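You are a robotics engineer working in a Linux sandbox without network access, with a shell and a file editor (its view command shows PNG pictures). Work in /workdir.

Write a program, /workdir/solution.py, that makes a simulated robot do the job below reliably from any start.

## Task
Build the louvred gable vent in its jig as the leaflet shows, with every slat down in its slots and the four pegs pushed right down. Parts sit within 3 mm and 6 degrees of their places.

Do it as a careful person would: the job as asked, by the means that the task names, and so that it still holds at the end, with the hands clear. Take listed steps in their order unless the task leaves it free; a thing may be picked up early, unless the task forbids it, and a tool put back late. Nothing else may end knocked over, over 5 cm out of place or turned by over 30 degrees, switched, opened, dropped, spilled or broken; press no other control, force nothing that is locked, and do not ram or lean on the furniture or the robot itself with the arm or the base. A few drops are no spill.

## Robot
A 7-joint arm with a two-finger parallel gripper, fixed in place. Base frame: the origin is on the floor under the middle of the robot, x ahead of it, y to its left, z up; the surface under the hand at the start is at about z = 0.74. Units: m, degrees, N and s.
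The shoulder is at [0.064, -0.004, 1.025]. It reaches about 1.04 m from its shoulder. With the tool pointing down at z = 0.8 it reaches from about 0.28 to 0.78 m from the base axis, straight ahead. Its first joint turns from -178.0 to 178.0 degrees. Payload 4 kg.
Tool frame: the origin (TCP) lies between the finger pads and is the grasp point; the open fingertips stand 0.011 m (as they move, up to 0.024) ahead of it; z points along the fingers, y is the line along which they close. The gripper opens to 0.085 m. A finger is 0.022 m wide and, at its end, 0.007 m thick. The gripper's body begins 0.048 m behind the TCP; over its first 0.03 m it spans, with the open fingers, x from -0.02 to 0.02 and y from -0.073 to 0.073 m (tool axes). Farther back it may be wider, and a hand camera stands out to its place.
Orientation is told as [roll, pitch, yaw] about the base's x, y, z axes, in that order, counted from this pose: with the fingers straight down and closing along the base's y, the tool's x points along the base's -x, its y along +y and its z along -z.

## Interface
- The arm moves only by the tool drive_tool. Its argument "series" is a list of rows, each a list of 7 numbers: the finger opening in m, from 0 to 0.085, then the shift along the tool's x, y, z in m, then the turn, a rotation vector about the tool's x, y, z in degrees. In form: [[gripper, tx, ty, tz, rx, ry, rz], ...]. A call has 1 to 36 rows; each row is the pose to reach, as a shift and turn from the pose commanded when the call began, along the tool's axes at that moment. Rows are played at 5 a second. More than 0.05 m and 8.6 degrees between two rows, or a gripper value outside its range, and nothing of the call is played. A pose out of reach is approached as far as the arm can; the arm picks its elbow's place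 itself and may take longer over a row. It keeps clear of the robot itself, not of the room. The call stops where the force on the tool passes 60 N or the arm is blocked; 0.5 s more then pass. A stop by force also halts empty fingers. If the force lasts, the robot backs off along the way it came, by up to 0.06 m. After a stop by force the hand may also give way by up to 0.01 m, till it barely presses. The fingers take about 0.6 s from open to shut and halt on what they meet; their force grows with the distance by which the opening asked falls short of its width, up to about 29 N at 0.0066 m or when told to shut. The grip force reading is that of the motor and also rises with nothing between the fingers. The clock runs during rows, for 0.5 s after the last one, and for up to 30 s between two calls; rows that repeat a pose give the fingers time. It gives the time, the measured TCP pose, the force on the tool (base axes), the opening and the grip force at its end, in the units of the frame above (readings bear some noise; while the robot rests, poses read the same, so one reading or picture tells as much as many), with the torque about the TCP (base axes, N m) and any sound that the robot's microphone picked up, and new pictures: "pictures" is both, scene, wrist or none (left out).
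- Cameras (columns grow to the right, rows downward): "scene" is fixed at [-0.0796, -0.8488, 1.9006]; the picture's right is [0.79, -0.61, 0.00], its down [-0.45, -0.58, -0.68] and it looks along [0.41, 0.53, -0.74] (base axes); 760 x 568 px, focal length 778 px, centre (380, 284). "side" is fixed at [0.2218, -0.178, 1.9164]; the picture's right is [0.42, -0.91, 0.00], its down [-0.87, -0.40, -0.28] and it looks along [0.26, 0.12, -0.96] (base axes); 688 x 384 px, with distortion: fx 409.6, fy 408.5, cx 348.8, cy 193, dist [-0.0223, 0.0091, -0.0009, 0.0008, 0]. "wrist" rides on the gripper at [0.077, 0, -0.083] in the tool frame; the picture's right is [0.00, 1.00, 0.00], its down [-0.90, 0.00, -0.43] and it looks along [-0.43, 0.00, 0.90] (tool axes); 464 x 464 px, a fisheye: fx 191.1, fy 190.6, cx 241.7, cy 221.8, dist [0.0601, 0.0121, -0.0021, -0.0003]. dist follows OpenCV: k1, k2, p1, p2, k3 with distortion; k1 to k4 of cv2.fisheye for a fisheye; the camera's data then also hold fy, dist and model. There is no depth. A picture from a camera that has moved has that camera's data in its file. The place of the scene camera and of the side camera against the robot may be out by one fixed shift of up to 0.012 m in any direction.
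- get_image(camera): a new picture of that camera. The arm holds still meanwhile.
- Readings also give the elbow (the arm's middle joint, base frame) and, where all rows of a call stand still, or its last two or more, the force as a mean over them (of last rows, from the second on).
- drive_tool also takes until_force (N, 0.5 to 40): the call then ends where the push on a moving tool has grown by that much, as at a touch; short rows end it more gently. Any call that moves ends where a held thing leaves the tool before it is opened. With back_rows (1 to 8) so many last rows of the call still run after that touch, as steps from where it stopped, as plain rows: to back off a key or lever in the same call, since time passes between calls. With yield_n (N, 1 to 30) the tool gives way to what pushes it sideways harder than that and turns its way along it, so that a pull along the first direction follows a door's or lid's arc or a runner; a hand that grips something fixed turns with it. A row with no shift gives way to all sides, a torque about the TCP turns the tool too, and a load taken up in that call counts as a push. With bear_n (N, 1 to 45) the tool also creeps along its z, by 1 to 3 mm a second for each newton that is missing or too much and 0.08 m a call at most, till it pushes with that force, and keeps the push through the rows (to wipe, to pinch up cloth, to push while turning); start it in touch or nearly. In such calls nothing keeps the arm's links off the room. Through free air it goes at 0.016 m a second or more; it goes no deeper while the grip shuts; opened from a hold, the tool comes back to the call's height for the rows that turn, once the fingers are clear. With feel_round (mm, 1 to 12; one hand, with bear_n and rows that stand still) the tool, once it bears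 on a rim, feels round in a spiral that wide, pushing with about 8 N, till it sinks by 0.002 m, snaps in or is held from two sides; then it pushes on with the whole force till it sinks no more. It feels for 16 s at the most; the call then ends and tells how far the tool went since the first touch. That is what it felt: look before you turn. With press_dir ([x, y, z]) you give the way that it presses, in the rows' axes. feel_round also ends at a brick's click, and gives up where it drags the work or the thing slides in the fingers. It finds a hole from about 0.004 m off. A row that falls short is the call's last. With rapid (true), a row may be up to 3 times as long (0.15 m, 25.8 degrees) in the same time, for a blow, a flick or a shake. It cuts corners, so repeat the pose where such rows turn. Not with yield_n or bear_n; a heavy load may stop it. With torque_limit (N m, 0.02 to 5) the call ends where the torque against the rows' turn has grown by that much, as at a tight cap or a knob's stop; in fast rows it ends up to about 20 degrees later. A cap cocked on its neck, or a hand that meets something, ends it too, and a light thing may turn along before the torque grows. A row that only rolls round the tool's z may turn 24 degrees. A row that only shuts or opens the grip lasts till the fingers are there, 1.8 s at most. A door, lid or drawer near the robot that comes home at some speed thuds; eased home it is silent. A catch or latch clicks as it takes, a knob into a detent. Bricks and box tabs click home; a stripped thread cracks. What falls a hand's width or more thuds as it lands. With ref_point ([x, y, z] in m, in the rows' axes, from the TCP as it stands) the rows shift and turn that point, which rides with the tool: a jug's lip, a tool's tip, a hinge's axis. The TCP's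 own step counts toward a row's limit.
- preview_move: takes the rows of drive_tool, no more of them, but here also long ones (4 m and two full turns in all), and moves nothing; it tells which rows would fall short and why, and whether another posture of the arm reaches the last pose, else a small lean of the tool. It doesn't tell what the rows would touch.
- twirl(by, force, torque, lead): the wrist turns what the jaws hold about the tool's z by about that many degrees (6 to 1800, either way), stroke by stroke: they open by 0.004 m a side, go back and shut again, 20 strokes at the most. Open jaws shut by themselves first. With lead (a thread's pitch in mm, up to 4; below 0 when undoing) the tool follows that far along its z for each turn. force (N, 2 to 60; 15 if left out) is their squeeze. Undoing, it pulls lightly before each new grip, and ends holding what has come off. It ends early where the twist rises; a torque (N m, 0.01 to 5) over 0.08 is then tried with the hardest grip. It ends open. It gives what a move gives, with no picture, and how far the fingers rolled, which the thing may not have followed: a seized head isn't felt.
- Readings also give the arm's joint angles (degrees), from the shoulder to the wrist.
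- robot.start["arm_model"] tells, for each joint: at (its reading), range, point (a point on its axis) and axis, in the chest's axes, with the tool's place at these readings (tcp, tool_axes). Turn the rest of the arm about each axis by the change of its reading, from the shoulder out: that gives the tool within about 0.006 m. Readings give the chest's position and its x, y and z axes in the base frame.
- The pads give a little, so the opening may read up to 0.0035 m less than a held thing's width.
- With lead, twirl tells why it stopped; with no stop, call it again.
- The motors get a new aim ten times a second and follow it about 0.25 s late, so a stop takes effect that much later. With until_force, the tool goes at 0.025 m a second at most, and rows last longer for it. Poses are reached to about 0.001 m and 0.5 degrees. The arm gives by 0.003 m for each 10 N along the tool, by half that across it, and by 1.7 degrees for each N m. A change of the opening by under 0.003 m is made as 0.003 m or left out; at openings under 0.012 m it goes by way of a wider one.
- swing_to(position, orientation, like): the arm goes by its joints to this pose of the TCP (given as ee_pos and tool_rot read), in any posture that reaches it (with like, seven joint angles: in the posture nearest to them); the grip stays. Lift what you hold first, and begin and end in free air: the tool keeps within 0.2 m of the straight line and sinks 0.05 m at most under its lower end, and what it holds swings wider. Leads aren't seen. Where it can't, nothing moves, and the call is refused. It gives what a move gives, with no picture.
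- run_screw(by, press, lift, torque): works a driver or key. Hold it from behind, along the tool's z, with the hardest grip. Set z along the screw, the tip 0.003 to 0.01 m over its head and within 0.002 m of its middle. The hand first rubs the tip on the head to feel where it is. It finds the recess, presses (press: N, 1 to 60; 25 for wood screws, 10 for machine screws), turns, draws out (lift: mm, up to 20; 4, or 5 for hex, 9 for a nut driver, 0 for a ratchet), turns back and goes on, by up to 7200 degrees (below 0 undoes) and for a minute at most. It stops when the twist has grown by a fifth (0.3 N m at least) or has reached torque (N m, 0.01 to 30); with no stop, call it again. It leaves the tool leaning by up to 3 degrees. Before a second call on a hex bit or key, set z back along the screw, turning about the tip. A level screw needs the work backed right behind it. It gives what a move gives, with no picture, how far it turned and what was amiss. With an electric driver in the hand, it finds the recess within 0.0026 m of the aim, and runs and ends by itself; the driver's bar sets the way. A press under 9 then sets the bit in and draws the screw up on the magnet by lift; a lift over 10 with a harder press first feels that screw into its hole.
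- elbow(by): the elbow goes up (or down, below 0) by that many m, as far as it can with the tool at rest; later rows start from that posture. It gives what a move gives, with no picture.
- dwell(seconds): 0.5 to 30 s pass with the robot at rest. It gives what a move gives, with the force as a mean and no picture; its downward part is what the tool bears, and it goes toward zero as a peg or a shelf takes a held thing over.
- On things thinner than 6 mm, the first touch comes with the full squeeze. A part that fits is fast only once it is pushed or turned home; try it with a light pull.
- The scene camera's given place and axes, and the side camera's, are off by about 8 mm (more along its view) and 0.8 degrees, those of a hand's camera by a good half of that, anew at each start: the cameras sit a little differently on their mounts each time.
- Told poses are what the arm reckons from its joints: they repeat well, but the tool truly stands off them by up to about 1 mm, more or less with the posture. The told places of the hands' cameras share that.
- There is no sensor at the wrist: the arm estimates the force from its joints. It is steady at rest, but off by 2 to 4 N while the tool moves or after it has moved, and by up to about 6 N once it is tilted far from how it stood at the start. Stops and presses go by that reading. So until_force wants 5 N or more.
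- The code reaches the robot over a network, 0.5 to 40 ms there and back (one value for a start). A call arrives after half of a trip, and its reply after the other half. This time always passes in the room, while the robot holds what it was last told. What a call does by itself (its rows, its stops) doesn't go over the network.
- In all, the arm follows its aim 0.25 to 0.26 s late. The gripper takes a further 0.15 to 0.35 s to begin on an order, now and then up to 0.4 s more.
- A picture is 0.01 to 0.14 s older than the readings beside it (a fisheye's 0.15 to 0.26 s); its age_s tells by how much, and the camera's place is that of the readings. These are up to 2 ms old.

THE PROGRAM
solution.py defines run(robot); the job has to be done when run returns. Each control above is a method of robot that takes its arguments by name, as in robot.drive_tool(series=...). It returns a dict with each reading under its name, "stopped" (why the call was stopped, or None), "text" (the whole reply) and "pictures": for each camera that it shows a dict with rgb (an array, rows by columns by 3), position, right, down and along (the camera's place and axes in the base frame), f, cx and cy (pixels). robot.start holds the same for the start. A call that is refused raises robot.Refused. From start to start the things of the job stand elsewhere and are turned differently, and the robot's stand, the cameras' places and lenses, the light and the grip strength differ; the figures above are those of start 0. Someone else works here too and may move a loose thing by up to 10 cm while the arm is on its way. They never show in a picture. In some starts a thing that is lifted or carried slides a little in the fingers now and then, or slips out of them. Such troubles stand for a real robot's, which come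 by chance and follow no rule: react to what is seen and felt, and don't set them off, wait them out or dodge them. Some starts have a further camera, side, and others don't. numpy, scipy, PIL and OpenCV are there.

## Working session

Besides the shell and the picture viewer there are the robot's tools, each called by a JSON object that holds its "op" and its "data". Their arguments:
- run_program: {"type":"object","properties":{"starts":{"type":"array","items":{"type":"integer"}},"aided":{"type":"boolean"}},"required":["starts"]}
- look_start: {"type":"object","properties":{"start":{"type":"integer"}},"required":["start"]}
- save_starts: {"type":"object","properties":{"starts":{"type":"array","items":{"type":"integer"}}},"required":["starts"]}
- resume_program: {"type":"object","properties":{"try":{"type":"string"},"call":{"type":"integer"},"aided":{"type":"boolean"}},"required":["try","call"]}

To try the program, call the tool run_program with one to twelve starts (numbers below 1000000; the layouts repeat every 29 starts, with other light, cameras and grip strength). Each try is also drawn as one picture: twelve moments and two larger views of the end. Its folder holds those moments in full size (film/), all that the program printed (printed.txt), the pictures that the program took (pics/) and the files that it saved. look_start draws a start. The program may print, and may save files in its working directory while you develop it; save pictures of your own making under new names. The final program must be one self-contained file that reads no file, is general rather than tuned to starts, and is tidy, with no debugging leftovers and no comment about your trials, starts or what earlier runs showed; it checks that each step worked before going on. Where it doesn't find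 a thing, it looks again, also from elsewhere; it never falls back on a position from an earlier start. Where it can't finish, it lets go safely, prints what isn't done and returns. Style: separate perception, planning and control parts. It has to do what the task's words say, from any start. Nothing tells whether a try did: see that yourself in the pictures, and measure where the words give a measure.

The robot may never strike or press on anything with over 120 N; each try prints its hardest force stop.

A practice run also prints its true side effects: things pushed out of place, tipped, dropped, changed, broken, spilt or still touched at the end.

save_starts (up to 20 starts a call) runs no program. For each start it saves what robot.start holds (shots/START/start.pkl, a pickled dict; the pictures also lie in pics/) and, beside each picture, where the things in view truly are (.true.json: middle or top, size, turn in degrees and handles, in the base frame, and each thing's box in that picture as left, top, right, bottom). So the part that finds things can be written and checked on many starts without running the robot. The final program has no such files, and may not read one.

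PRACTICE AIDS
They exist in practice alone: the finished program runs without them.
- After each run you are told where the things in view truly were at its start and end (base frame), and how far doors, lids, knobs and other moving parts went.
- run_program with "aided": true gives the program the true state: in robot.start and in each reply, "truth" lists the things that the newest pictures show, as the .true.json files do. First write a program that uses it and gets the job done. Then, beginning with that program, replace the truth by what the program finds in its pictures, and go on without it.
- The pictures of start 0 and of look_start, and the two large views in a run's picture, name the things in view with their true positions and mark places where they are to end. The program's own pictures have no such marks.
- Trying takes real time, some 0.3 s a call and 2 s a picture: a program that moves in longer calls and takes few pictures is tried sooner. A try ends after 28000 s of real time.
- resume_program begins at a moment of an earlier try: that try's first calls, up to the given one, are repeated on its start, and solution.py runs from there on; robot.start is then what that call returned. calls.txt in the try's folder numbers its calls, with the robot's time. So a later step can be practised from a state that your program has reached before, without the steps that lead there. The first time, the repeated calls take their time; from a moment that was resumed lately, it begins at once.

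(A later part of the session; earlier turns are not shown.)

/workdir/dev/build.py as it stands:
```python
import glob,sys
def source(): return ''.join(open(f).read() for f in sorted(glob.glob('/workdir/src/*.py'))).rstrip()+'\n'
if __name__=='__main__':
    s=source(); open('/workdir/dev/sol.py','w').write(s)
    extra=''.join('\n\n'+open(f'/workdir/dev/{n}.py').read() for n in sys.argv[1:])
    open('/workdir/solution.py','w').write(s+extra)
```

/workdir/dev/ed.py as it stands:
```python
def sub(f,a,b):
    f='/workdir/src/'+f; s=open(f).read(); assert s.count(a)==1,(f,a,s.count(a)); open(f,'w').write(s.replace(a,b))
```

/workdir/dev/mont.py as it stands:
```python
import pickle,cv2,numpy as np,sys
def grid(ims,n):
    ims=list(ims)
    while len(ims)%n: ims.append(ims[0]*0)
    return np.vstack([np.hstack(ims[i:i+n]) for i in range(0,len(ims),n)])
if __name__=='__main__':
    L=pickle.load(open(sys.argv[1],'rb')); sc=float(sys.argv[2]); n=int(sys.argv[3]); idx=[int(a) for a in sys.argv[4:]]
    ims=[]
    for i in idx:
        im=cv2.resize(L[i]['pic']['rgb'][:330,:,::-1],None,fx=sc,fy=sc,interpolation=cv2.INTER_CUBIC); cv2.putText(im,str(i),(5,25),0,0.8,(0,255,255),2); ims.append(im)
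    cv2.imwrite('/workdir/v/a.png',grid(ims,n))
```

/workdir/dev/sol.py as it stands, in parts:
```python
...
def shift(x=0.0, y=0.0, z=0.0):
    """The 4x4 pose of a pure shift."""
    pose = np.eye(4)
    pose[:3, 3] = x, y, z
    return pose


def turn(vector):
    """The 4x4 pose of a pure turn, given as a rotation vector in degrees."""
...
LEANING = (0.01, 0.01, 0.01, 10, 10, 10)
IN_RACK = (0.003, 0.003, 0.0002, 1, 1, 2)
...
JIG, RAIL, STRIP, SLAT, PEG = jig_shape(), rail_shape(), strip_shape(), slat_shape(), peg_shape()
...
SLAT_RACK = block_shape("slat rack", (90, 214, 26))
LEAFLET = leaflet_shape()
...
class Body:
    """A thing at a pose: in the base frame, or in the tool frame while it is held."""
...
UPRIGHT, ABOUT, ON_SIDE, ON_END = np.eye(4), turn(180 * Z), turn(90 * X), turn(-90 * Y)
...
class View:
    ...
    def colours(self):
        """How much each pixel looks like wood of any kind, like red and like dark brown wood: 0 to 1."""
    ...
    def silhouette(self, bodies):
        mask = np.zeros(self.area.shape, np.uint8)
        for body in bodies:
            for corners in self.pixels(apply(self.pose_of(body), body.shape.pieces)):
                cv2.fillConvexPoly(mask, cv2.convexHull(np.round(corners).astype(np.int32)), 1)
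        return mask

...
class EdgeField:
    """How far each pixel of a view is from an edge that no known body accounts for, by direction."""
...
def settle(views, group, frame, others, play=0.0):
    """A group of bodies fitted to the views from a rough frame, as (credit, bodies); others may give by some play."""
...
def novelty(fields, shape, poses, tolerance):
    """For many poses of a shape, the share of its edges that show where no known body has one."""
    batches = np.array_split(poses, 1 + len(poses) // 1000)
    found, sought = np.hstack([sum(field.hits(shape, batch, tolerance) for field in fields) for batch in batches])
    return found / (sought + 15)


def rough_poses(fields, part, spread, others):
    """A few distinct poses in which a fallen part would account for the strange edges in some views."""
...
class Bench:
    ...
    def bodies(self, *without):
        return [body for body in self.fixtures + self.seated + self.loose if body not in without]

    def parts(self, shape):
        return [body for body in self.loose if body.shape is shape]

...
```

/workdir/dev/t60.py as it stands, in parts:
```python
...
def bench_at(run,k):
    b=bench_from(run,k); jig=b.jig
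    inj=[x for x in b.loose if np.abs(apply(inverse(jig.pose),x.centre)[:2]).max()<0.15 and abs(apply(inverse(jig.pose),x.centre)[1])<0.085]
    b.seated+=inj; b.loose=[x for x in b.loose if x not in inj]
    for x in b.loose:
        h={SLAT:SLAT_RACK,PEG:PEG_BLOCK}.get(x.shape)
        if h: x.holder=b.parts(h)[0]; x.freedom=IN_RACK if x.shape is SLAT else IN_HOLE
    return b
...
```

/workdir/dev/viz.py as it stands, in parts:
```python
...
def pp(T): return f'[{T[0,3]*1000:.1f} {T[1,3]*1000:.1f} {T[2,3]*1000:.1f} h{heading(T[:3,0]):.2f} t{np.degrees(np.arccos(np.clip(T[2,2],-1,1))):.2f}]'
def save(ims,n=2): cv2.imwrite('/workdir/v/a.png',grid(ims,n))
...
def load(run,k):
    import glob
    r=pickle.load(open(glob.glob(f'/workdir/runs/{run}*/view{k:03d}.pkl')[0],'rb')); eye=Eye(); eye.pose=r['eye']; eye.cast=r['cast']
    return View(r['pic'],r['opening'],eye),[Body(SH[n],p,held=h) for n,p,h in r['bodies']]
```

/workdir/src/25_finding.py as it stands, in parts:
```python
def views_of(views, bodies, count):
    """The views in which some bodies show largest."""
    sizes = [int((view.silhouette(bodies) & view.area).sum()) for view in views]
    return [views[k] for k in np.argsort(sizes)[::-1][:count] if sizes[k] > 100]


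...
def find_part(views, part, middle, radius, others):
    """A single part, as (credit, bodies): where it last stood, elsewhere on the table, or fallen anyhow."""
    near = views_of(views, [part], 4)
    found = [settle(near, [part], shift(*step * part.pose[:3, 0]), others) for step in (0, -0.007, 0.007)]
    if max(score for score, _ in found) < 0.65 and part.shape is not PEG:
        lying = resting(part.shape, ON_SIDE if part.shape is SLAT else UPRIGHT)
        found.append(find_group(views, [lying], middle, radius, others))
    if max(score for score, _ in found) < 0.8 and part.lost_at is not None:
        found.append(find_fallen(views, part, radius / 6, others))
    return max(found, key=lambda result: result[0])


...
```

View /workdir/v/a.png

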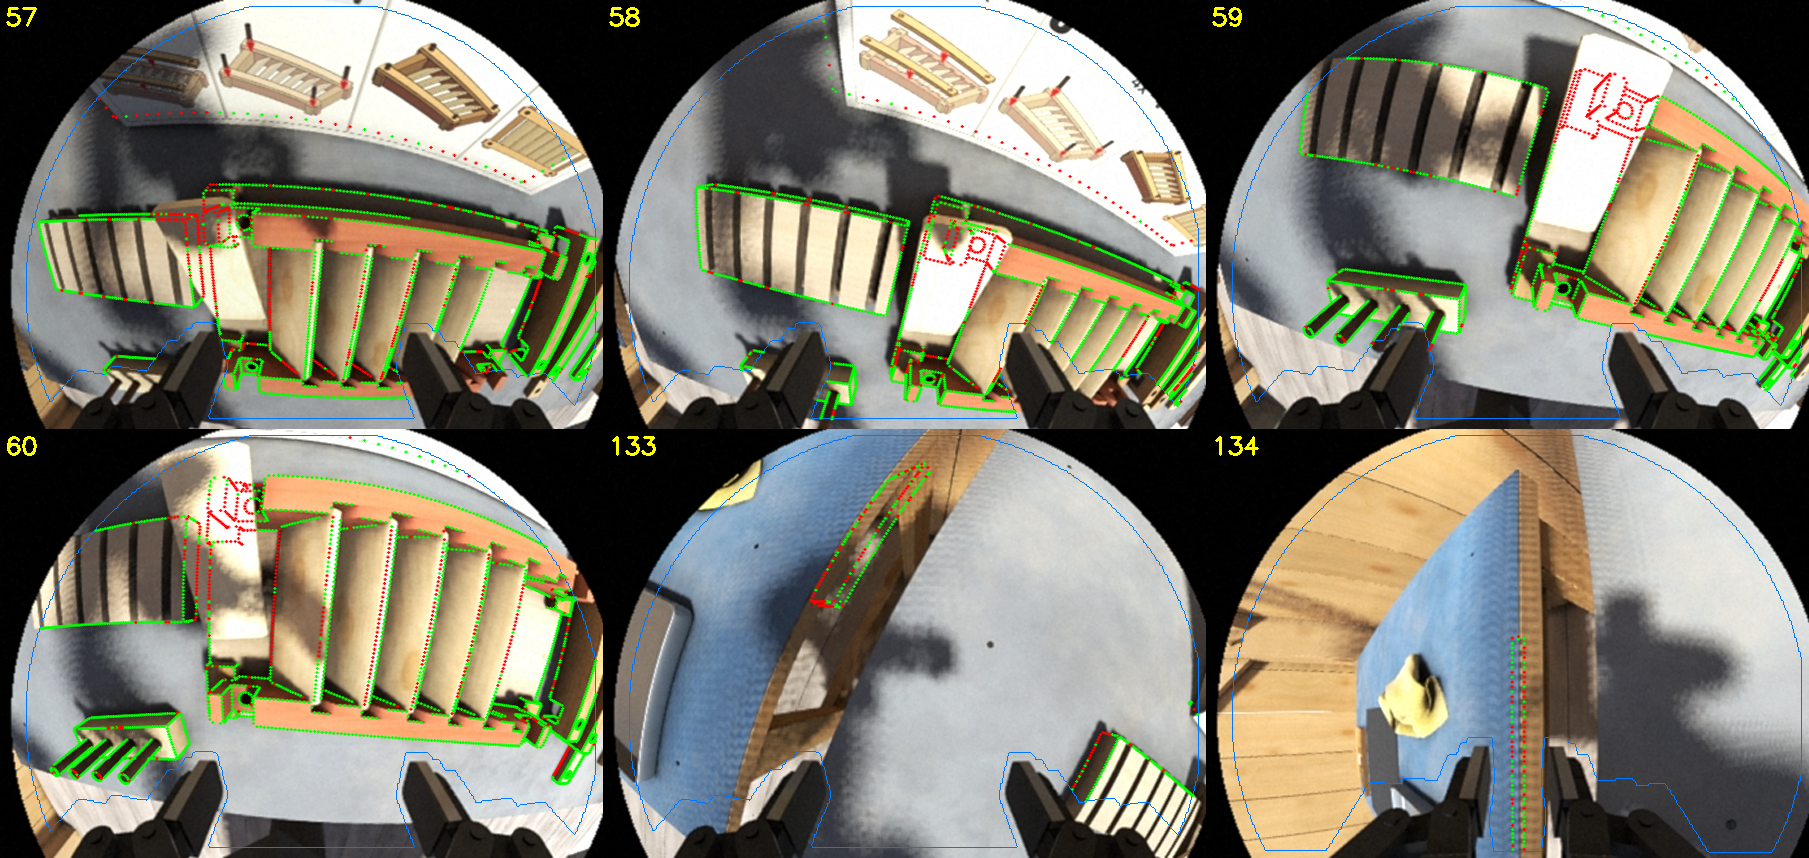

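```bash
cd /workdir; cat src/20_perception.py
```

```text
# ----------------------------------------------------------------------------------------------
# Perception
# ----------------------------------------------------------------------------------------------

FIELD_RADIUS = 224      # of the fisheye's picture, in pixels
FIELD_ROWS = 336        # below this row the picture shows only the hand
TONE = 1.6              # edges lie truest in pictures raised to this power
PROFILE = np.arange(-12, 12.01, 0.5)


def hidden_by(boxes, points, eye):
    """Which points some box hides from the eye; all in the boxes' frame."""
    rays = eye - points
    rays[np.abs(rays) < 1e-9] = 1e-9
    near = (boxes[:, None, 0] + 0.0006 - points) / rays
    far = (boxes[:, None, 1] - 0.0006 - points) / rays
    enter, leave = np.minimum(near, far).max(axis=2), np.maximum(near, far).min(axis=2)
    return ((enter < leave) & (leave > 0) & (enter < 1)).any(axis=0)


class Eye:
    """The wrist camera's true place on its mount and its colour cast; shared by all its pictures."""

    def __init__(self):
        self.pose, self.cast = CAMERA_MOUNT.copy(), np.zeros(3)

    def balance(self, views):
        """Takes the cast from the table, the coolest large surface in the views."""
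        logs = np.vstack([view.logs[view.area > 0] for view in views])
        logs = logs[(logs[:, 1] > np.median(logs[:, 1])) & (logs.max(axis=1) < np.log(250))]
        warmth = logs[:, 0] - logs[:, 2]
        cool = logs[warmth < np.percentile(warmth, 30)]
        self.cast = np.median(cool - cool[:, 1:2], axis=0)


class View:
    """A picture of the wrist camera, with the pose from which it was taken."""

    def __init__(self, picture, opening, eye):
        self.rgb, self.opening, self.eye = picture["rgb"][:FIELD_ROWS].copy(), opening, eye
        self.focal = np.array([picture["f"], picture["fy"]])
        self.middle = np.array([picture["cx"], picture["cy"]])
        self.distortion = np.asarray(picture["dist"])
        told = pose_from_axes(*(picture[key] for key in ("position", "right", "down", "along")))
        self.told_tool = told @ inverse(CAMERA_MOUNT)
        self.slack = np.eye(4)      # true tool pose against the told one
        self.toned = (255 * (self.rgb / 255.0) ** TONE).astype(np.float32)
        self.logs = np.log(cv2.GaussianBlur(self.rgb.astype(np.float32), (0, 0), 0.7) + 10)
        self.area = self.open_area()

    @property
    def tool(self):
        return self.told_tool @ self.slack

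    @property
    def camera(self):
        return self.tool @ self.eye.pose

    def pose_of(self, body):
        return self.tool @ body.pose if body.held else body.pose

    def pixels(self, points, camera=None):
        local = apply(inverse(self.camera if camera is None else camera), points)
        radius = np.hypot(local[..., 0], local[..., 1]) + 1e-12
        angle = np.minimum(np.arctan2(radius, local[..., 2]), 1.5)
        scale = angle * np.polyval([*self.distortion[::-1], 1], angle ** 2) / radius
        return self.middle + self.focal * local[..., :2] * scale[..., None]

    def open_area(self):
        """A mask of the pixels that show the room rather than the hand or the lens's rim."""
        mask = np.zeros(self.rgb.shape[:2], np.uint8)
        cv2.circle(mask, tuple(int(v) for v in self.middle), FIELD_RADIUS, 1, -1)
        mask[:3] = mask[-3:] = mask[:, :3] = mask[:, -3:] = 0
        steps = np.array(list(itertools.product((0, 0.5, 1), repeat=3)))
        for low, high in np.array(hand_boxes(self.opening)[:-1]) * MM:
            low = np.maximum(low, (-1, -1, -0.085))
            points = self.pixels(low + steps * (high - low), self.eye.pose)
            hull = cv2.convexHull(np.round(points).astype(np.int32))
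            cv2.fillConvexPoly(mask, hull, 0)
        return cv2.erode(mask, np.ones((5, 5), np.uint8))

    def colours(self):
        """How much each pixel looks like wood of any kind, like red and like dark brown wood: 0 to 1."""
        red, green, blue = np.moveaxis(self.logs - self.eye.cast, -1, 0)
        glare = np.interp(self.logs[..., 0], np.log([225, 260]), (0, 0.1))
        hue = (red - 1.35 * green + 0.35 * blue) / np.maximum(1 - 10 * np.exp(-green), 0.5)
        levels = {"wood": red - blue + glare - 0.1, "red": red - green + glare - 0.24}
        levels["brown"] = np.min([levels["wood"], hue - 0.13, 0.4 * (np.log(160) - green)], axis=0)
        return {name: np.clip(level / 0.1, 0, 1).astype(np.float32) for name, level in levels.items()}

    def silhouette(self, bodies):
        mask = np.zeros(self.area.shape, np.uint8)
        for body in bodies:
            for corners in self.pixels(apply(self.pose_of(body), body.shape.pieces)):
                cv2.fillConvexPoly(mask, cv2.convexHull(np.round(corners).astype(np.int32)), 1)
        return mask

    def cells(self, pixels):
        """The rows and columns of the picture that are nearest to some pixels."""
        return tuple(np.clip(np.round(pixels[..., 1 - k]), 0, self.area.shape[k] - 1).astype(int) for k in (0, 1))

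    def look_up(self, image, pixels, method=cv2.INTER_LINEAR):
        grid = pixels.astype(np.float32)
        if grid.ndim == 2:
            return self.look_up(image, grid[:, None], method)[:, 0] if len(grid) else image[:0, 0]
        return cv2.remap(image, grid[..., 0], grid[..., 1], method)

    def edge_peaks(self, pixels, normals):
        """Offsets along the normals at which edges show, and their strengths from 0 to 1."""
        line = pixels[:, None] + PROFILE[:, None] * normals[:, None]
        aside = normals[:, None, ::-1] * [-0.8, 0.8]
        profile = sum(self.look_up(self.toned, line + k * aside, cv2.INTER_CUBIC) for k in (-1, 0, 1)) / 3
        slope = np.linalg.norm(profile[:, 2:] - profile[:, :-2], axis=2)
        before, here, after = slope[:, :-2], slope[:, 1:-1], slope[:, 2:]
        offsets = PROFILE[2:-2] + 0.25 * (before - after) / np.minimum(before - 2 * here + after, -1e-6)
        grain = 1.0 + 0.22 * np.sqrt(np.maximum(profile[:, 2:-2].mean(axis=2), 0))
        excess = np.maximum(here / grain - 1, 0) * ((here > before) & (here >= after))
        return offsets, excess / (excess + 3)


class Sighting:
    """The edge samples of a body that a view can show, and where they fall in it."""

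    def __init__(self, view, body, others, reach):
        pose, eye = view.pose_of(body), view.camera[:3, 3]
        local_eye = apply(inverse(pose), eye)
        rows = body.shape.samples_from(local_eye)
        rays = unit(local_eye - rows[:, :3])
        facing = np.maximum(np.sum(rays * rows[:, 6:9], axis=1), np.sum(rays * rows[:, 9:12], axis=1))
        rows = rows[(facing > 0.12) & (np.linalg.norm(local_eye - rows[:, :3], axis=1) < reach)]
        points = apply(pose, rows[:, :3])
        keep = view.look_up(view.area, view.pixels(points), cv2.INTER_NEAREST) > 0
        for other in others:
            if keep.any() and lies_between(view.pose_of(other), other.shape, points[keep], eye):
                back = inverse(view.pose_of(other))
                keep[keep] = ~hidden_by(other.shape.boxes, apply(back, points[keep]), apply(back, eye))
        self.body, self.rows, self.points = body, rows[keep], points[keep]
        self.pixels = view.pixels(self.points)
        step = view.pixels(self.points + MM * self.rows[:, 3:6] @ pose[:3, :3].T) - self.pixels
        self.normals = unit(step)[:, ::-1] * [-1, 1]
        self.weights = np.minimum(1, np.linalg.norm(step, axis=1))
        self.crowded = np.zeros(len(self.points), bool)

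    def match(self, view, window):
        """Offsets of the likeliest edges within about a window of pixels, and their strengths."""
        if not len(self.pixels):
            return np.zeros(0), np.zeros(0)
        offsets, strengths = view.edge_peaks(self.pixels, self.normals)
        chances = strengths * np.exp(-0.5 * (offsets / window) ** 2)
        best = np.arange(len(chances)), chances.argmax(axis=1)
        return offsets[best], strengths[best] * (chances[best] > 1e-3)


def lies_between(pose, shape, points, eye):
    """A quick test whether a shape can stand between some points and the eye at all."""
    corners = apply(pose, shape.corners)
    low, high = corners.min(axis=0), corners.max(axis=0)
    if eye[2] > high[2] > points[:, 2].min():
        share = np.maximum(high[2] - points[:, 2:], 0) / np.maximum(eye[2] - points[:, 2:], 1e-6)
        span = np.vstack([points, points + share * (eye - points)])
    else:
        span = np.vstack([points, eye])
    return bool((span.min(axis=0) < high).all() and (span.max(axis=0) > low).all()
                and points[:, 2].min() < high[2])


def mark_crowded(sightings):
    """Marks samples with a parallel edge so near in the picture that the two run together."""
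    pixels, normals, points = (np.vstack([getattr(s, key) for s in sightings])
                               for key in ("pixels", "normals", "points"))
    edges = np.concatenate([s.rows[:, 12] + 1000 * k for k, s in enumerate(sightings)])
    a, b = cKDTree(pixels).query_pairs(4.0, output_type="ndarray").T
    gap = np.abs(np.sum((pixels[a] - pixels[b]) * normals[a], axis=1))
    close = ((edges[a] != edges[b]) & (np.abs(np.sum(normals[a] * normals[b], axis=1)) > 0.97)
             & (gap < 3) & (gap > 0.25))
    crowded = np.zeros(len(pixels), bool)
    crowded[a[close]] = crowded[b[close]] = True
    for sighting, marks in zip(sightings, np.split(crowded, np.cumsum([len(s.pixels) for s in sightings]))):
        sighting.crowded = marks


class Unknown:
    """A pose that a fit may change, by a shift and a turn about a pivot in its parent's frame."""

    def __init__(self, owner, spread, attribute="pose", pivot=None, expected=None):
        self.owner, self.attribute = owner, attribute
        self.expected = getattr(owner, attribute).copy() if expected is None else expected
        self.pivot = self.expected[:3, 3].copy() if pivot is None else np.asarray(pivot, float)
        self.stiffness = 1 / np.square(spread)

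    def change(self):
        """The shift and turn that lead from the expected pose to the present one."""
        motion = getattr(self.owner, self.attribute) @ inverse(self.expected)
        return np.r_[apply(motion, self.pivot) - self.pivot, rotation_vector(motion)]

    def step(self, twist):
        motion = shift(*twist[:3]) @ turn_about(twist[3:], self.pivot)
        setattr(self.owner, self.attribute, motion @ getattr(self.owner, self.attribute))

    def jacobian(self, parent, points, gradients):
        """Pixel offsets per unit of twist, for points that ride with this pose."""
        local, pull = apply(inverse(parent), points), gradients @ parent[:3, :3]
        return np.hstack([pull, np.radians(np.cross(local - self.pivot, pull))])


def fit(views, unknowns, shown, others=(), windows=(4, 3, 2, 1.5, 1, 0.8), reach=0.6):
    """Moves the unknown poses till the edges of the shown bodies lie on edges in the views."""
    slots = {id(u.owner): (slice(6 * k, 6 * k + 6), u) for k, u in enumerate(unknowns)}
    everything = list(shown) + [body for body in others if body not in shown]
    for window in windows:
        stiffness = np.concatenate([u.stiffness for u in unknowns])
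        matrix = np.diag(stiffness)
        vector = -stiffness * np.concatenate([u.change() for u in unknowns])
        for view in views:
            sightings = [Sighting(view, body, everything, reach) for body in shown]
            mark_crowded(sightings)
            for seen in sightings:
                offsets, strengths = seen.match(view, window)
                weights = strengths * seen.weights / (1 + (offsets / (0.6 * window)) ** 2)
                weights *= np.where(seen.crowded, 0.5 if window > 1.5 else 0.05, 1) * 4 / window ** 2
                gradients = np.column_stack([
                    np.sum((view.pixels(seen.points + 1e-4 * axis) - seen.pixels) * seen.normals, axis=1)
                    for axis in (X, Y, Z)]) / 1e-4
                movers = [(seen.body, view.tool if seen.body.held else np.eye(4), 1), (view.eye, view.tool, -1)]
                if not seen.body.held:
                    movers.append((view, view.told_tool, -1))
                jacobian = np.zeros((len(offsets), len(vector)))
                for owner, parent, sign in movers:
                    if id(owner) in slots:
                        columns, unknown = slots[id(owner)]
                        jacobian[:, columns] = sign * unknown.jacobian(parent, seen.points, gradients)
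                matrix += jacobian.T @ (jacobian * weights[:, None])
                vector += jacobian.T @ (weights * offsets)
        for unknown, twist in zip(unknowns, np.linalg.solve(matrix, vector).reshape(-1, 6)):
            unknown.step(twist)
    return np.sqrt(np.diag(np.linalg.inv(matrix))).reshape(-1, 6)


def slack_of(view, spread=0.0003):
    """The small error of the told tool pose in one view, as an unknown."""
    return Unknown(view, [spread] * 3 + [spread * 150] * 3, "slack", (0, 0, 0), np.eye(4))


def edge_support(views, body, others=(), reach=0.6, within=1.0):
    """How well edges in the views bear out a body, both along and across its length: 0 to 1."""
    found, sought = np.zeros(2), np.zeros(2)
    length = np.argmax(body.shape.size)
    for view in views:
        seen = Sighting(view, body, [body, *others], reach)
        offsets, strengths = seen.match(view, within)
        upward = view.pose_of(body)[2, :3]
        on_top = np.maximum(seen.rows[:, 6:9] @ upward, seen.rows[:, 9:12] @ upward) > 0.5
        weights = seen.weights * np.where(on_top, 1, 0.3)
        across = (np.abs(seen.rows[:, 3 + length]) < 0.9).astype(int)
        hits = np.minimum(1, 2.5 * strengths) * (np.abs(offsets) < within)
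        found += np.bincount(across, weights * hits, 2)
        sought += np.bincount(across, weights, 2)
    return float(np.sqrt(np.prod((found + 0.6) / (sought + 2))))


def colour_support(views, body, others=(), colour=None):
    """How well a body's colour, or another, fills its outline in the views, and ends there: 0 to 1."""
    found, sought = np.zeros(2), np.zeros(2)
    for view in views:
        inside, level = view.silhouette([body]), view.colours[colour or body.shape.colour]
        near, far = (cv2.dilate(inside, np.ones((size, size), np.uint8)) for size in (3, 9))
        around = (far > near) & (cv2.dilate(view.silhouette(others), np.ones((3, 3), np.uint8)) == 0)
        for k, (mask, value) in enumerate(((inside > 0, level), (around, 1 - level))):
            mask &= view.area > 0
            found[k] += value[mask].sum()
            sought[k] += mask.sum()
    fill, rim = (found + [0, 10]) / (sought + [30, 10])
    return float(fill * (1 + rim) / 2)


def overlap(views, bodies, colour):
    """Pixels of a colour within the outline of some bodies, less those of other colours."""
    total = 0.0
    for view in views:
        levels = view.colours[colour][(view.silhouette(bodies) & view.area) > 0]
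        total += 2 * levels.sum() - len(levels)
    return total


def climb(score, steps, halvings=3):
    """The numbers, starting from zeros, at which a score is highest; by steps that shrink."""
    steps = np.diag(np.asarray(steps, float))
    place = np.zeros(len(steps))
    best = score(place)
    for _ in range(halvings + 1):
        for _ in range(6):
            before = best
            for step in np.vstack([steps, -steps]):
                value = score(place + step)
                if value > best:
                    best, place = value, place + step
            if best == before:
                break
        steps /= 2
    score(place)
    return place


class PlaneMap:
    """Edges and one colour of several views, laid over each other on a level plane."""

    def __init__(self, views, colour, height, middle, radius, cell):
        self.middle, self.cell = np.asarray(middle[:2]), cell
        steps = np.arange(-int(radius / cell), int(radius / cell) + 1) * cell
        xs, ys = np.meshgrid(steps + middle[0], steps + middle[1])
        points = np.stack([xs, ys, np.full_like(xs, height)], axis=-1)
        total, weight = np.zeros(xs.shape + (3,), np.float32), np.full(xs.shape, 1e-6, np.float32)
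        for view in views:
            pixels = view.pixels(points)
            rays = points - view.camera[:3, 3]
            lengths = np.linalg.norm(rays, axis=-1)
            share = view.look_up(view.area, pixels, cv2.INTER_NEAREST) * (rays[..., 2] / lengths ** 2) ** 4
            logs = view.look_up(view.logs, pixels)
            dx, dy = (cv2.Sobel(logs, cv2.CV_32F, *order) / 8 for order in ((1, 0), (0, 1)))
            stretch = np.sum(dx * dx - dy * dy, axis=-1), np.sum(2 * dx * dy, axis=-1)
            size = np.hypot(*stretch) + 1e-9
            slope = np.sqrt(size) * lengths / (view.focal[0] * cell)
            strength = slope / (slope + 0.1) / size
            layers = stretch[0] * strength, stretch[1] * strength, view.look_up(view.colours[colour], pixels)
            total += np.stack(layers, -1) * share[..., None]
            weight += share
        self.layers = total / weight[..., None]

    def rectangles(self, length, width, count):
        """The likeliest places (x, y, heading) of a rectangle of the map's colour."""
        size = len(self.layers)
        long, wide = length / self.cell, width / self.cell
        best, best_angle = np.zeros((size, size), np.float32), np.zeros((size, size), np.float32)
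        for angle in np.linspace(0, 180, int(long * 0.8), endpoint=False):
            double = np.radians(2 * angle)
            ends = self.layers[..., 0] * np.cos(double) + self.layers[..., 1] * np.sin(double)
            spin = cv2.getRotationMatrix2D(((size - 1) / 2,) * 2, angle, 1)
            ends, fill = (cv2.warpAffine(layer.astype(np.float32), spin, (size, size))
                          for layer in (ends, self.layers[..., 2]))
            score = cv2.blur(fill, (odd(long - 2), odd(wide - 2))) ** 4
            for layer, dx, dy in ((cv2.blur(-ends, (odd(long - 2), 1)), 0, wide / 2),
                                  (cv2.blur(ends, (1, odd(wide - 2))), long / 2, 0),
                                  (1.2 - cv2.blur(fill, (3, odd(wide - 2))), long / 2 + 2.5, 0)):
                layer = np.sqrt(np.maximum(layer, 0.02))
                for sign in (-1, 1):
                    score *= cv2.warpAffine(layer, np.float32([[1, 0, sign * dx], [0, 1, sign * dy]]), (size, size))
            score = cv2.warpAffine(score, spin, (size, size), flags=cv2.INTER_LINEAR | cv2.WARP_INVERSE_MAP)
            best_angle[score > best] = angle
            best = np.maximum(best, score)
        rows, columns = np.nonzero((best == cv2.dilate(best, np.ones((7, 7), np.uint8))) & (best > 0.002))
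        order = np.argsort(-best[rows, columns])[:count]
        return [(*(self.middle + (np.array([c, r]) - (size - 1) / 2) * self.cell), float(best_angle[r, c]))
                for r, c in zip(rows[order], columns[order])]


class EdgeField:
    """How far each pixel of a view is from an edge that no known body accounts for, by direction."""

    def __init__(self, view, known):
        def keys(x, y, doubled):
            return np.column_stack([x, y, 3 * np.cos(doubled), 3 * np.sin(doubled)])

        smooth = cv2.GaussianBlur(view.rgb, (0, 0), 0.8)
        dx, dy = (cv2.Sobel(smooth, cv2.CV_32F, *order) for order in ((1, 0), (0, 1)))
        drawings = view.silhouette([body for body in known if body.shape is LEAFLET])
        rows, columns = np.nonzero(cv2.Canny(smooth, 12, 24, L2gradient=True) & (view.area > drawings))
        doubled = np.angle(np.sum((dx + 1j * dy) ** 2, axis=-1))[rows, columns]
        explained = [keys(*seen.pixels.T, 2 * np.arctan2(seen.normals[:, 1], seen.normals[:, 0]))
                     for seen in (Sighting(view, body, known, 0.6) for body in known)]
        strange = cKDTree(np.vstack(explained)).query(keys(columns, rows, doubled))[0] > 2.6
        self.view, self.distances = view, np.ones((12, *view.area.shape), np.float32)
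        for k, layer in enumerate(self.distances):
            along = strange & (np.cos(doubled - k * np.pi / 6) < -0.8)
            layer[rows[along], columns[along]] = 0
            layer[:] = cv2.distanceTransform(layer.astype(np.uint8), cv2.DIST_L2, 3)

    def hits(self, shape, poses, tolerance):
        """For many poses of a shape: how many of its marks lie on such edges, and how many are in view."""
        view, spins, places = self.view, poses[:, :3, :3], poses[:, :3, 3]
        eyes = np.einsum("nji,nj->ni", spins, view.camera[:3, 3] - places)
        points, tangents, weights = shape.marks_from(eyes, spins[:, 2])
        pixels, ahead = (view.pixels(local @ spins.transpose(0, 2, 1) + places[:, None])
                         for local in (points, points + MM * tangents))
        steps, cells = ahead - pixels, view.cells(pixels)
        layers = np.round(np.arctan2(steps[..., 1], steps[..., 0]) * 12 / np.pi).astype(int) % 12
        weights = weights * view.area[cells] * np.minimum(1, np.linalg.norm(steps, axis=-1))
        return np.sum([weights / (1 + (self.distances[(layers, *cells)] / tolerance) ** 2), weights], axis=2)


def odd(number):
    return max(1, int(number) // 2 * 2 + 1)
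```

```bash
cd /workdir/dev; cat t55.py | head -20; cat > t70.py <<'E'
from t60 import *
from viz import draw,save
run='023_start104'; ks=range(57,61)
b=bench_at(run,ks[0]); views=[load(run,k)[0] for k in ks]
truth=pickle.load(open(f'/workdir/runs/{run}/view060.pkl','rb'))['truth']
print([t for t in truth if t['name']=='louvre slat'][0])
lost=shift(.458,.540,0.87)@turn(44*Z)
part=Body(SLAT,lost,IN_RACK); part.holder=b.parts(SLAT_RACK)[0]; part.lost_at=lost
others=b.bodies(); fields=[EdgeField(v,others) for v in views]
for p in rough_poses(fields,part,0.35/6,others):
    s,(f,)=settle(views,[Body(SLAT,p,LEANING)],UPRIGHT,others)
    print(pp(p),novelty(fields,SLAT,p[None],1.5),s,pp(f.pose))
save([cv2.cvtColor((v.colours['wood']*255).astype(np.uint8),cv2.COLOR_GRAY2BGR) for v in views],4)
E
OMP_NUM_THREADS=1 python3 t70.py
```

```text
from plan import *
from viz import load,pp
def bench_from(run,k):
    v,B=load(run,k); b=Bench(); b.missing=[]
    b.fixtures=[x for x in B if x.shape in (JIG,LEAFLET)]; b.jig=b.fixtures[0]; b.seated=[x for x in B if x.shape is BACK_JAMB]; b.loose=[x for x in B if x not in b.fixtures+b.seated and not x.held]
    return b
if __name__=='__main__':
    K=Kinematics(pickle.load(open('/workdir/shots/13/start.pkl','rb'))); b=bench_from('017_start100',30); part=b.parts(FRONT_JAMB)[0]; part.astray=True
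    b.vacated=placed([resting(FRONT_JAMB)],on_table(0.3778,-0.0518,-99.19)); seat=next(seats(b)); rest=b.bodies(part)
    T=usable_holds(plan_taking,K,part,rest); S=usable_holds(plan_seating,K,seat,rest); print(len(T),len(S))
    for place in parking_places(b,part):
        f=plan_grasp(K,part,Parking(place),rest,T); s=plan_grasp(K,place,seat,rest,S)
        if f or s: print(pp(place.pose),place.pose[:3,2].round(1),f and round(f.cost,1),s and round(s.cost,1),f and s and bool(route(K,f.hold.clear_of(place.pose@f.seated),s.hold.clear_of(place.pose@s.taken),s.opening,None,rest+[place])))
{'name': 'louvre slat', 'centre': [0.419, 0.53, 0.79], 'size': [0.008, 0.144, 0.056], 'yaw': 50.0, 'tilt': 90, 'foot_top_z': [0.752, 0.829]}
[528.3 403.8 801.7 h42.61 t87.10] [0.42] 0.0 [528.4 403.8 802.0 h42.58 t85.92]
[503.2 437.6 812.2 h36.19 t105.85] [0.42] 0.4552315259340983 [502.1 437.3 813.4 h36.42 t104.13]
[501.2 438.3 815.4 h39.71 t103.31] [0.41] 0.43885440581839 [500.3 438.1 817.4 h39.95 t104.33]
[493.3 424.6 813.7 h48.15 t100.23] [0.4] 0.5288991683846849 [492.2 423.8 814.8 h48.45 t102.36]
[530.7 410.3 805.8 h40.24 t89.29] [0.4] 0.4461016775664975 [530.2 410.7 806.5 h41.03 t86.63]
[490.3 433.9 824.7 h49.95 t83.34] [0.4] 0.4670692716103043 [489.9 433.7 824.8 h50.01 t84.25]
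[501.7 430.6 804.2 h40.60 t88.53] [0.39] 0.0 [501.4 431.0 804.9 h40.12 t86.38]
[505.2 427.6 790.3 h37.83 t104.77] [0.39] 0.0 [503.7 428.3 790.8 h38.75 t106.34]
```

View /workdir/v/a.png

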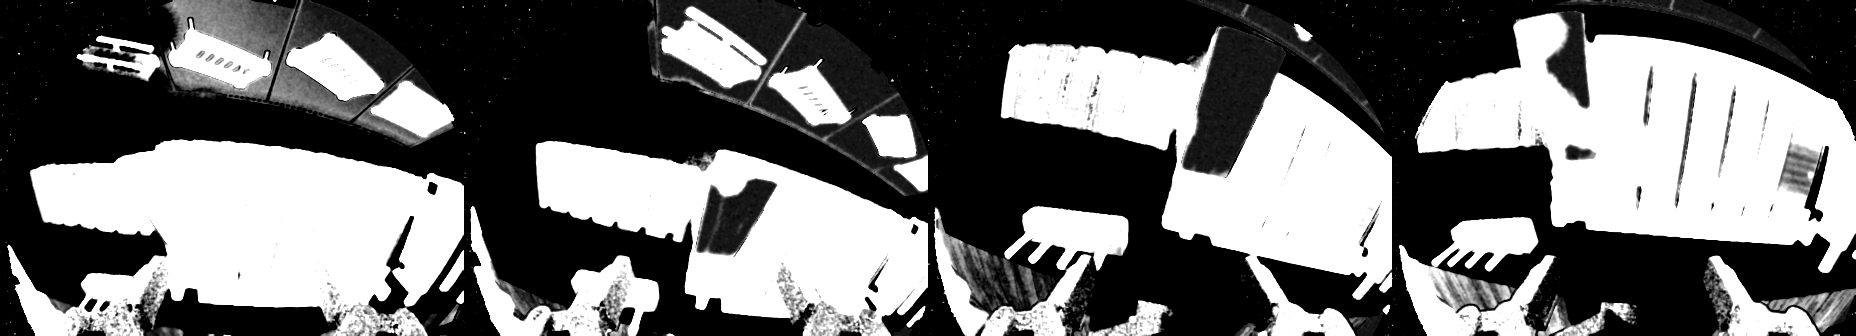

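```bash
cd /workdir/dev; ls ../runs/*/view010.pkl | wc -l; cat > t71.py <<'E'
from viz import *
import glob,os
for d in sorted(glob.glob('/workdir/runs/*/view014.pkl')):
    run=d.split('/')[-2]
    try:
        out=[]
        _,B=load(run,16)
        tab=0;tabn=0;wo=0;won=0;tmax=[]
        for k in (3,6,9,12,14):
            v,_=load(run,k); 
            clip=(v.rgb.min(axis=2)>=248)&(v.area>0)
            wood=v.silhouette([b for b in B if b.shape is not LEAFLET and not b.held])>0
            allb=cv2.dilate(v.silhouette([b for b in B if not b.held]),np.ones((9,9),np.uint8))>0
            ring=(cv2.dilate(wood.astype(np.uint8),np.ones((31,31),np.uint8))>0)&~allb&(v.area>0)
            tab+=(clip&ring).sum();tabn+=ring.sum();wo+=(clip&wood).sum();won+=(wood&(v.area>0)).sum(); tmax.append(np.percentile(v.rgb[ring].min(axis=1),90) if ring.any() else 0)
        print(run,'table %.3f wood %.3f'%(tab/tabn,wo/won),'t90',max(tmax),'clipped level %.2f'%(-(v.eye.cast[0]-v.eye.cast[2])/0.1))
    except Exception as e: print(run,'err',e)
E
OMP_NUM_THREADS=1 python3 t71.py | grep -v err
```

```text
97
007_start3 table 0.000 wood 0.000 t90 160.0 clipped level 0.24
009_start3 table 0.000 wood 0.000 t90 148.0 clipped level 0.19
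009_start7 table 0.000 wood 0.000 t90 155.0 clipped level -0.63
011_start100 table 0.000 wood 0.000 t90 199.0 clipped level -0.77
011_start101 table 0.000 wood 0.000 t90 161.0 clipped level -1.14
011_start102 table 0.000 wood 0.000 t90 175.0 clipped level -0.36
011_start103 table 0.000 wood 0.000 t90 186.0 clipped level 0.08
011_start104 table 0.000 wood 0.056 t90 220.0 clipped level 0.09
011_start105 table 0.000 wood 0.000 t90 159.0 clipped level -0.60
011_start107 table 0.000 wood 0.000 t90 147.0 clipped level -1.23
011_start108 table 0.000 wood 0.000 t90 159.0 clipped level -0.40
011_start109 table 0.000 wood 0.000 t90 167.0 clipped level -0.30
011_start110 table 0.000 wood 0.000 t90 162.0 clipped level -0.34
011_start111 table 0.000 wood 0.000 t90 167.0 clipped level -0.39
011_start112 table 0.000 wood 0.000 t90 150.0 clipped level -1.51
012_start100 table 0.000 wood 0.000 t90 199.0 clipped level -0.77
012_start102 table 0.000 wood 0.000 t90 175.0 clipped level -0.36
012_start104 table 0.000 wood 0.056 t90 220.0 clipped level 0.09
012_start105 table 0.000 wood 0.000 t90 159.0 clipped level -0.60
012_start112 table 0.000 wood 0.000 t90 150.0 clipped level -1.51
012_start114 table 0.000 wood 0.000 t90 166.0 clipped level -0.78
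012_start115 table 0.000 wood 0.000 t90 162.0 clipped level -0.56
012_start117 table 0.000 wood 0.000 t90 157.0 clipped level -0.42
012_start118 table 0.000 wood 0.000 t90 162.0 clipped level -0.05
012_start119 table 0.000 wood 0.000 t90 162.0 clipped level -1.45
013_start120 table 0.000 wood 0.000 t90 168.0 clipped level -0.30
013_start121 table 0.000 wood 0.000 t90 150.0 clipped level 0.08
013_start122 table 0.000 wood 0.000 t90 133.0 clipped level -2.18
013_start123 table 0.000 wood 0.000 t90 143.0 clipped level -1.19
013_start124 table 0.000 wood 0.000 t90 177.0 clipped level -0.61
013_start125 table 0.000 wood 0.000 t90 150.0 clipped level 0.22
013_start126 table 0.000 wood 0.001 t90 218.0 clipped level -0.32
013_start129 table 0.000 wood 0.000 t90 161.0 clipped level -0.82
013_start130 table 0.000 wood 0.000 t90 133.0 clipped level -0.71
013_start135 table 0.000 wood 0.000 t90 147.0 clipped level 1.31
013_start142 table 0.000 wood 0.000 t90 169.0 clipped level 0.48
013_start146 table 0.000 wood 0.000 t90 147.0 clipped level -1.90
014_start201 table 0.000 wood 0.000 t90 114.0 clipped level -1.90
014_start202 table 0.000 wood 0.000 t90 149.0 clipped level -1.40
014_start203 table 0.000 wood 0.000 t90 156.0 clipped level 0.69
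014_start204 table 0.000 wood 0.000 t90 169.0 clipped level -0.82
014_start205 table 0.000 wood 0.000 t90 176.0 clipped level -1.19
014_start206 table 0.000 wood 0.000 t90 159.0 clipped level -0.37
014_start207 table 0.000 wood 0.000 t90 189.0 clipped level 0.54
014_start208 table 0.000 wood 0.000 t90 153.0 clipped level -1.69
014_start209 table 0.000 wood 0.000 t90 117.0 clipped level -1.96
014_start210 table 0.000 wood 0.000 t90 165.0 clipped level 0.21
014_start211 table 0.000 wood 0.000 t90 138.0 clipped level 0.70
014_start212 table 0.000 wood 0.000 t90 180.0 clipped level 1.04
015_start100 table 0.000 wood 0.000 t90 199.0 clipped level -0.77
015_start101 table 0.000 wood 0.000 t90 161.0 clipped level -1.14
015_start102 table 0.000 wood 0.000 t90 175.0 clipped level -0.36
015_start103 table 0.000 wood 0.000 t90 185.0 clipped level 0.08
015_start104 table 0.000 wood 0.055 t90 221.0 clipped level 0.08
015_start105 table 0.000 wood 0.000 t90 159.0 clipped level -0.60
015_start107 table 0.000 wood 0.000 t90 147.0 clipped level -1.23
015_start108 table 0.000 wood 0.000 t90 159.0 clipped level -0.40
015_start109 table 0.000 wood 0.000 t90 168.0 clipped level -0.30
015_start110 table 0.000 wood 0.000 t90 162.0 clipped level -0.34
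016_start238 table 0.000 wood 0.000 t90 168.0 clipped level -0.43
016_start240 table 0.000 wood 0.000 t90 156.0 clipped level -0.00
016_start251 table 0.000 wood 0.000 t90 142.0 clipped level -1.80
016_start258 table 0.000 wood 0.000 t90 176.0 clipped level -0.50
017_start100 table 0.000 wood 0.000 t90 199.0 clipped level -0.77
017_start101 table 0.000 wood 0.000 t90 161.0 clipped level -1.14
017_start102 table 0.000 wood 0.000 t90 175.0 clipped level -0.36
017_start103 table 0.000 wood 0.000 t90 185.0 clipped level 0.08
018_start100 table 0.000 wood 0.000 t90 198.0 clipped level -0.77
018_start103 table 0.000 wood 0.000 t90 185.0 clipped level 0.08
018_start104 table 0.000 wood 0.056 t90 220.0 clipped level 0.09
018_start107 table 0.000 wood 0.000 t90 147.0 clipped level -1.23
018_start109 table 0.000 wood 0.000 t90 167.0 clipped level -0.30
018_start110 table 0.000 wood 0.000 t90 162.0 clipped level -0.34
019_start100 table 0.000 wood 0.000 t90 199.0 clipped level -0.77
019_start101 table 0.000 wood 0.000 t90 160.0 clipped level -1.14
019_start102 table 0.000 wood 0.000 t90 174.0 clipped level -0.36
019_start104 table 0.000 wood 0.055 t90 220.0 clipped level 0.09
019_start105 table 0.000 wood 0.000 t90 159.0 clipped level -0.60
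019_start110 table 0.000 wood 0.000 t90 161.0 clipped level -0.35
020_start301 table 0.000 wood 0.000 t90 144.0 clipped level -0.70
020_start302 table 0.000 wood 0.000 t90 128.0 clipped level -1.29
020_start303 table 0.000 wood 0.000 t90 186.0 clipped level -0.05
020_start304 table 0.000 wood 0.000 t90 144.0 clipped level -2.28
020_start305 table 0.000 wood 0.000 t90 159.0 clipped level -1.39
020_start306 table 0.000 wood 0.000 t90 128.0 clipped level -1.22
020_start307 table 0.000 wood 0.000 t90 182.0 clipped level -0.96
020_start308 table 0.000 wood 0.000 t90 168.0 clipped level 0.79
020_start309 table 0.000 wood 0.000 t90 160.0 clipped level -2.41
020_start310 table 0.000 wood 0.000 t90 155.0 clipped level -0.30
020_start311 table 0.000 wood 0.000 t90 158.0 clipped level -0.98
021_start308 table 0.000 wood 0.000 t90 174.0 clipped level 0.79
023_start100 table 0.000 wood 0.000 t90 199.0 clipped level -0.77
023_start102 table 0.000 wood 0.000 t90 175.0 clipped level -0.35
023_start104 table 0.000 wood 0.055 t90 220.0 clipped level 0.09
023_start107 table 0.000 wood 0.000 t90 147.0 clipped level -1.23
```

```bash
cd /workdir/dev; cp -r ../src src_v6; python3 - <<'E'
from ed import sub
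sub('20_perception.py','''        glare = np.interp(self.logs[..., 0], np.log([225, 260]), (0, 0.1))
''','''        glare = np.interp(self.logs[..., 0], np.log([225, 260]), (0, 0.1))
        burnt_out = np.interp(self.logs.min(axis=2), np.log([245, 262]), (0, 0.25))
''')
sub('20_perception.py','''red - blue + glare - 0.1,''','''red - blue + glare + burnt_out - 0.1,''')
sub('25_finding.py','''    near = views_of(views, [part], 4)
    found = [settle(''','''    if part.astray and part.shape is not PEG:       # only a peg rolls far
        middle, radius = part.lost_at[:3, 3], 0.35
    near = views_of(views, [part], 4)
    found = [settle(''')
E
python3 build.py; export OMP_NUM_THREADS=1; python3 t70.py & python3 t60.py; wait; cat plan.py | sed -n 1,70p
```

```text
{'name': 'louvre slat', 'centre': [0.419, 0.53, 0.79], 'size': [0.008, 0.144, 0.056], 'yaw': 50.0, 'tilt': 90, 'foot_top_z': [0.752, 0.829]}
[419.6 529.5 792.5 h50.80 t87.34] [0.47] 0.5038858125515965 [418.7 530.2 792.7 h49.41 t90.47]
[502.4 436.6 812.4 h36.35 t105.25] [0.42] 0.4415542269457217 [501.5 436.4 813.7 h37.07 t103.92]
[503.4 437.4 814.5 h35.23 t101.00] [0.42] 0.43253588631122175 [502.4 437.7 816.7 h35.98 t102.61]
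[503.6 439.9 816.1 h48.88 t102.15] [0.41] 0.4152662319912136 [502.3 439.0 817.3 h49.23 t101.60]
[519.0 415.8 805.0 h41.96 t100.27] [0.41] 0.0 [518.7 414.0 803.5 h41.33 t99.24]
[488.6 433.8 826.4 h50.39 t87.51] [0.41] 0.44965799811210266 [488.2 433.3 826.6 h51.16 t90.06]
[528.8 407.2 810.8 h45.23 t101.21] [0.4] 0.5639807132328963 [527.1 408.5 813.3 h45.15 t99.94]
[514.7 394.0 805.2 h46.10 t90.04] [0.4] 0.5523364767996989 [514.1 394.1 805.9 h47.34 t87.50]
019_start102 0.83 [524.8 177.1 790.1 h-155.41 t35.47] err 0.2749041248302827 1 12.188294483
   plan slat 1 True True 1.8786269958217725 0.055 0 [524.8 177.1 828.6 h24.59 t180.00]
019_start100 0.76 [623.8 264.1 789.8 h152.24 t35.80] err 0.2966495293549314 1 11.376294492
   plan slat 2 True True 1.9286162421996746 0.055 0 [623.8 264.1 828.5 h152.24 t180.00]
019_start104 0.64 [362.0 568.9 789.9 h-134.15 t36.18] err 0.14979383199980306 1 14.333076237999997
   plan slat 2 True True 1.9668130784835787 0.055 0 [362.0 568.9 828.3 h45.85 t180.00]
019_start105 0.69 [394.9 541.5 743.8 h65.42 t90.00] err 0.5674587563367657 1 10.866048434
    push
019_start110 0.67 [369.8 477.3 767.9 h35.43 t120.09] err 0.40371472737463865 1 15.405114499999996
   plan slat 1 True False 5.878328376695003 0.076 0 [409.8 494.5 789.1 h-137.02 t149.25]
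# offline plan check on all layouts
from sv import *
from multiprocessing import Pool
KNOWN={}
for d in sorted(glob.glob('/workdir/runs/0[01]*')):
    fs=sorted(glob.glob(d+'/view*.pkl'))
    if len(fs)>14:
        r=pickle.load(open(fs[14],'rb'))
        b={n:p for n,p,h in r['bodies']}
        if 'leaflet' in b: KNOWN[int(d.split('start')[1])%29]=(b['jig'],b['leaflet'])
def bench_of(s):
    T=truth(s); get=lambda n:[t for t in T if t['name']==n]; b=Bench(); b.missing=[]
    if s in KNOWN: jig,leaf=KNOWN[s]
    else:
        j0,l0=KNOWN[13]; P=pickle.load(open(f'/workdir/shots/{s}/start.pkl','rb'))['pictures']['scene']
        def red(j):
            q=apply(j@BACK_SEAT,BACK_JAMB.shell)-P['position']; z=q@P['along']; u=(P['cx']+P['f']*(q@P['right'])/z).astype(int).clip(0,759); v=(P['cy']+P['f']*(q@P['down'])/z).astype(int).clip(0,P['rgb'].shape[0]-1)
            c=np.log(P['rgb'][v,u]+10.); return np.clip(c[:,0]-c[:,1],0,0.5).mean()
        jig=max([j for j,_ in KNOWN.values()],key=red)
        if get('back jamb'):
            t=get('back jamb')[0]; a=t['yaw']; a=a if np.cos(np.radians(a+90)-np.arctan2(t['centre'][1],t['centre'][0]))>0 else a+180
            jig=on_table(*t['centre'][:2],a)@shift(y=-0.077)
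        leaf=jig@inverse(j0)@l0
    b.jig,jamb=placed(JIG_GROUP,jig); b.seated=[jamb]; b.fixtures=[b.jig,Body(LEAFLET,leaf)]
    for n,sh in (('front jamb',FRONT_JAMB),('notched rail',RAIL),('cover strip',STRIP)):
        for t in get(n):
            a=t['yaw']
            b.loose+=placed([resting(sh)],on_table(*t['centre'][:2],a))
    for n,g,off in (('louvre slat',KIT[1],90),('tall peg',KIT[2],0)):
        P=np.array([t['centre'][:2] for t in get(n)]); d=np.linalg.svd(P-P.mean(0))[2][0]
        bs=placed(g,on_table(*P.mean(0),heading(d)+off)); b.loose+=bs
        for x in bs[1:]: x.holder=bs[0]
    return b
def one(s):
    K=Kinematics(pickle.load(open(f'/workdir/shots/{s}/start.pkl','rb'))); b=bench_of(s); out=[]; t0=time.process_time()
    for seat in seats(b):
        for _ in range(4):
            m=next(filter(None,plans_for(K,b,seat)),None)
            if not m: return f'{s} '+' '.join(out)+' FAIL '+seat.label
            if isinstance(m,Push):
                m.part.pose=shift(*m.way*(1-0.007/np.linalg.norm(m.way)))@m.part.pose; out.append(f'PUSH{np.linalg.norm(m.way)*1000:.0f}/o{m.opening*1000:.0f}/l{np.degrees(np.arccos(min(1,-m.start[2,2]))):.0f}')
            elif m.seat is not seat:
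                b.pick(m.part); b.stray(m.seat.body,m.seat.pose,True); out.append(f'PARK:{m.part.shape.name[:4]}:{m.grasp.cost:.1f}:t{m.seat.pose[2,2]:.0f}')
            else: break
        part,g,_=m; b.pick(part); held=Body(part.shape,inverse(g.hold.pose),held=True); p=part.pose@g.taken@g.hold.pose; goal=seat.pose@g.seated@g.hold.pose; f=''
        v=plan_view(K,np.array([*part.centre[:2],part.highest+0.17]),heading(p[:3,0]))
        if v is None or clearance(hand_at(v,WIDE),b.bodies())<0.02: f+='V'
        elif route(K,v,p@shift(*g.hold.out),g.opening,None,b.bodies()) is None: f+='A'
        if seat.shape in SMALL:
            top=plan_press(K,seat,b.bodies(),goal)
            if top is None: f+='P'
            elif route(K,goal@shift(*g.hold.out),seat.backed_out(top,0.05),0.0,None,b.bodies()) is None: f+='Q'
            elif angle_between(top,goal)>12: f+='t'
        out.append(f'{g.cost:.1f}{f}'+('s' if g.short else '')+('*' if g.hold.width>{SLAT:0.01,STRIP:0.033}.get(part.shape,0.03) or part.shape is STRIP and g.hold.width<0.03 else '')); b.seated.append(Body(seat.shape,seat.pose))
    return f'{s} '+' '.join(out)+f' {time.process_time()-t0:.0f}s'
if __name__=='__main__':
  cv2.setNumThreads(1)
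  with Pool(2) as p:
    for l in p.imap(one,[int(a) for a in sys.argv[1:]] or range(29)): print(l,flush=True)
```

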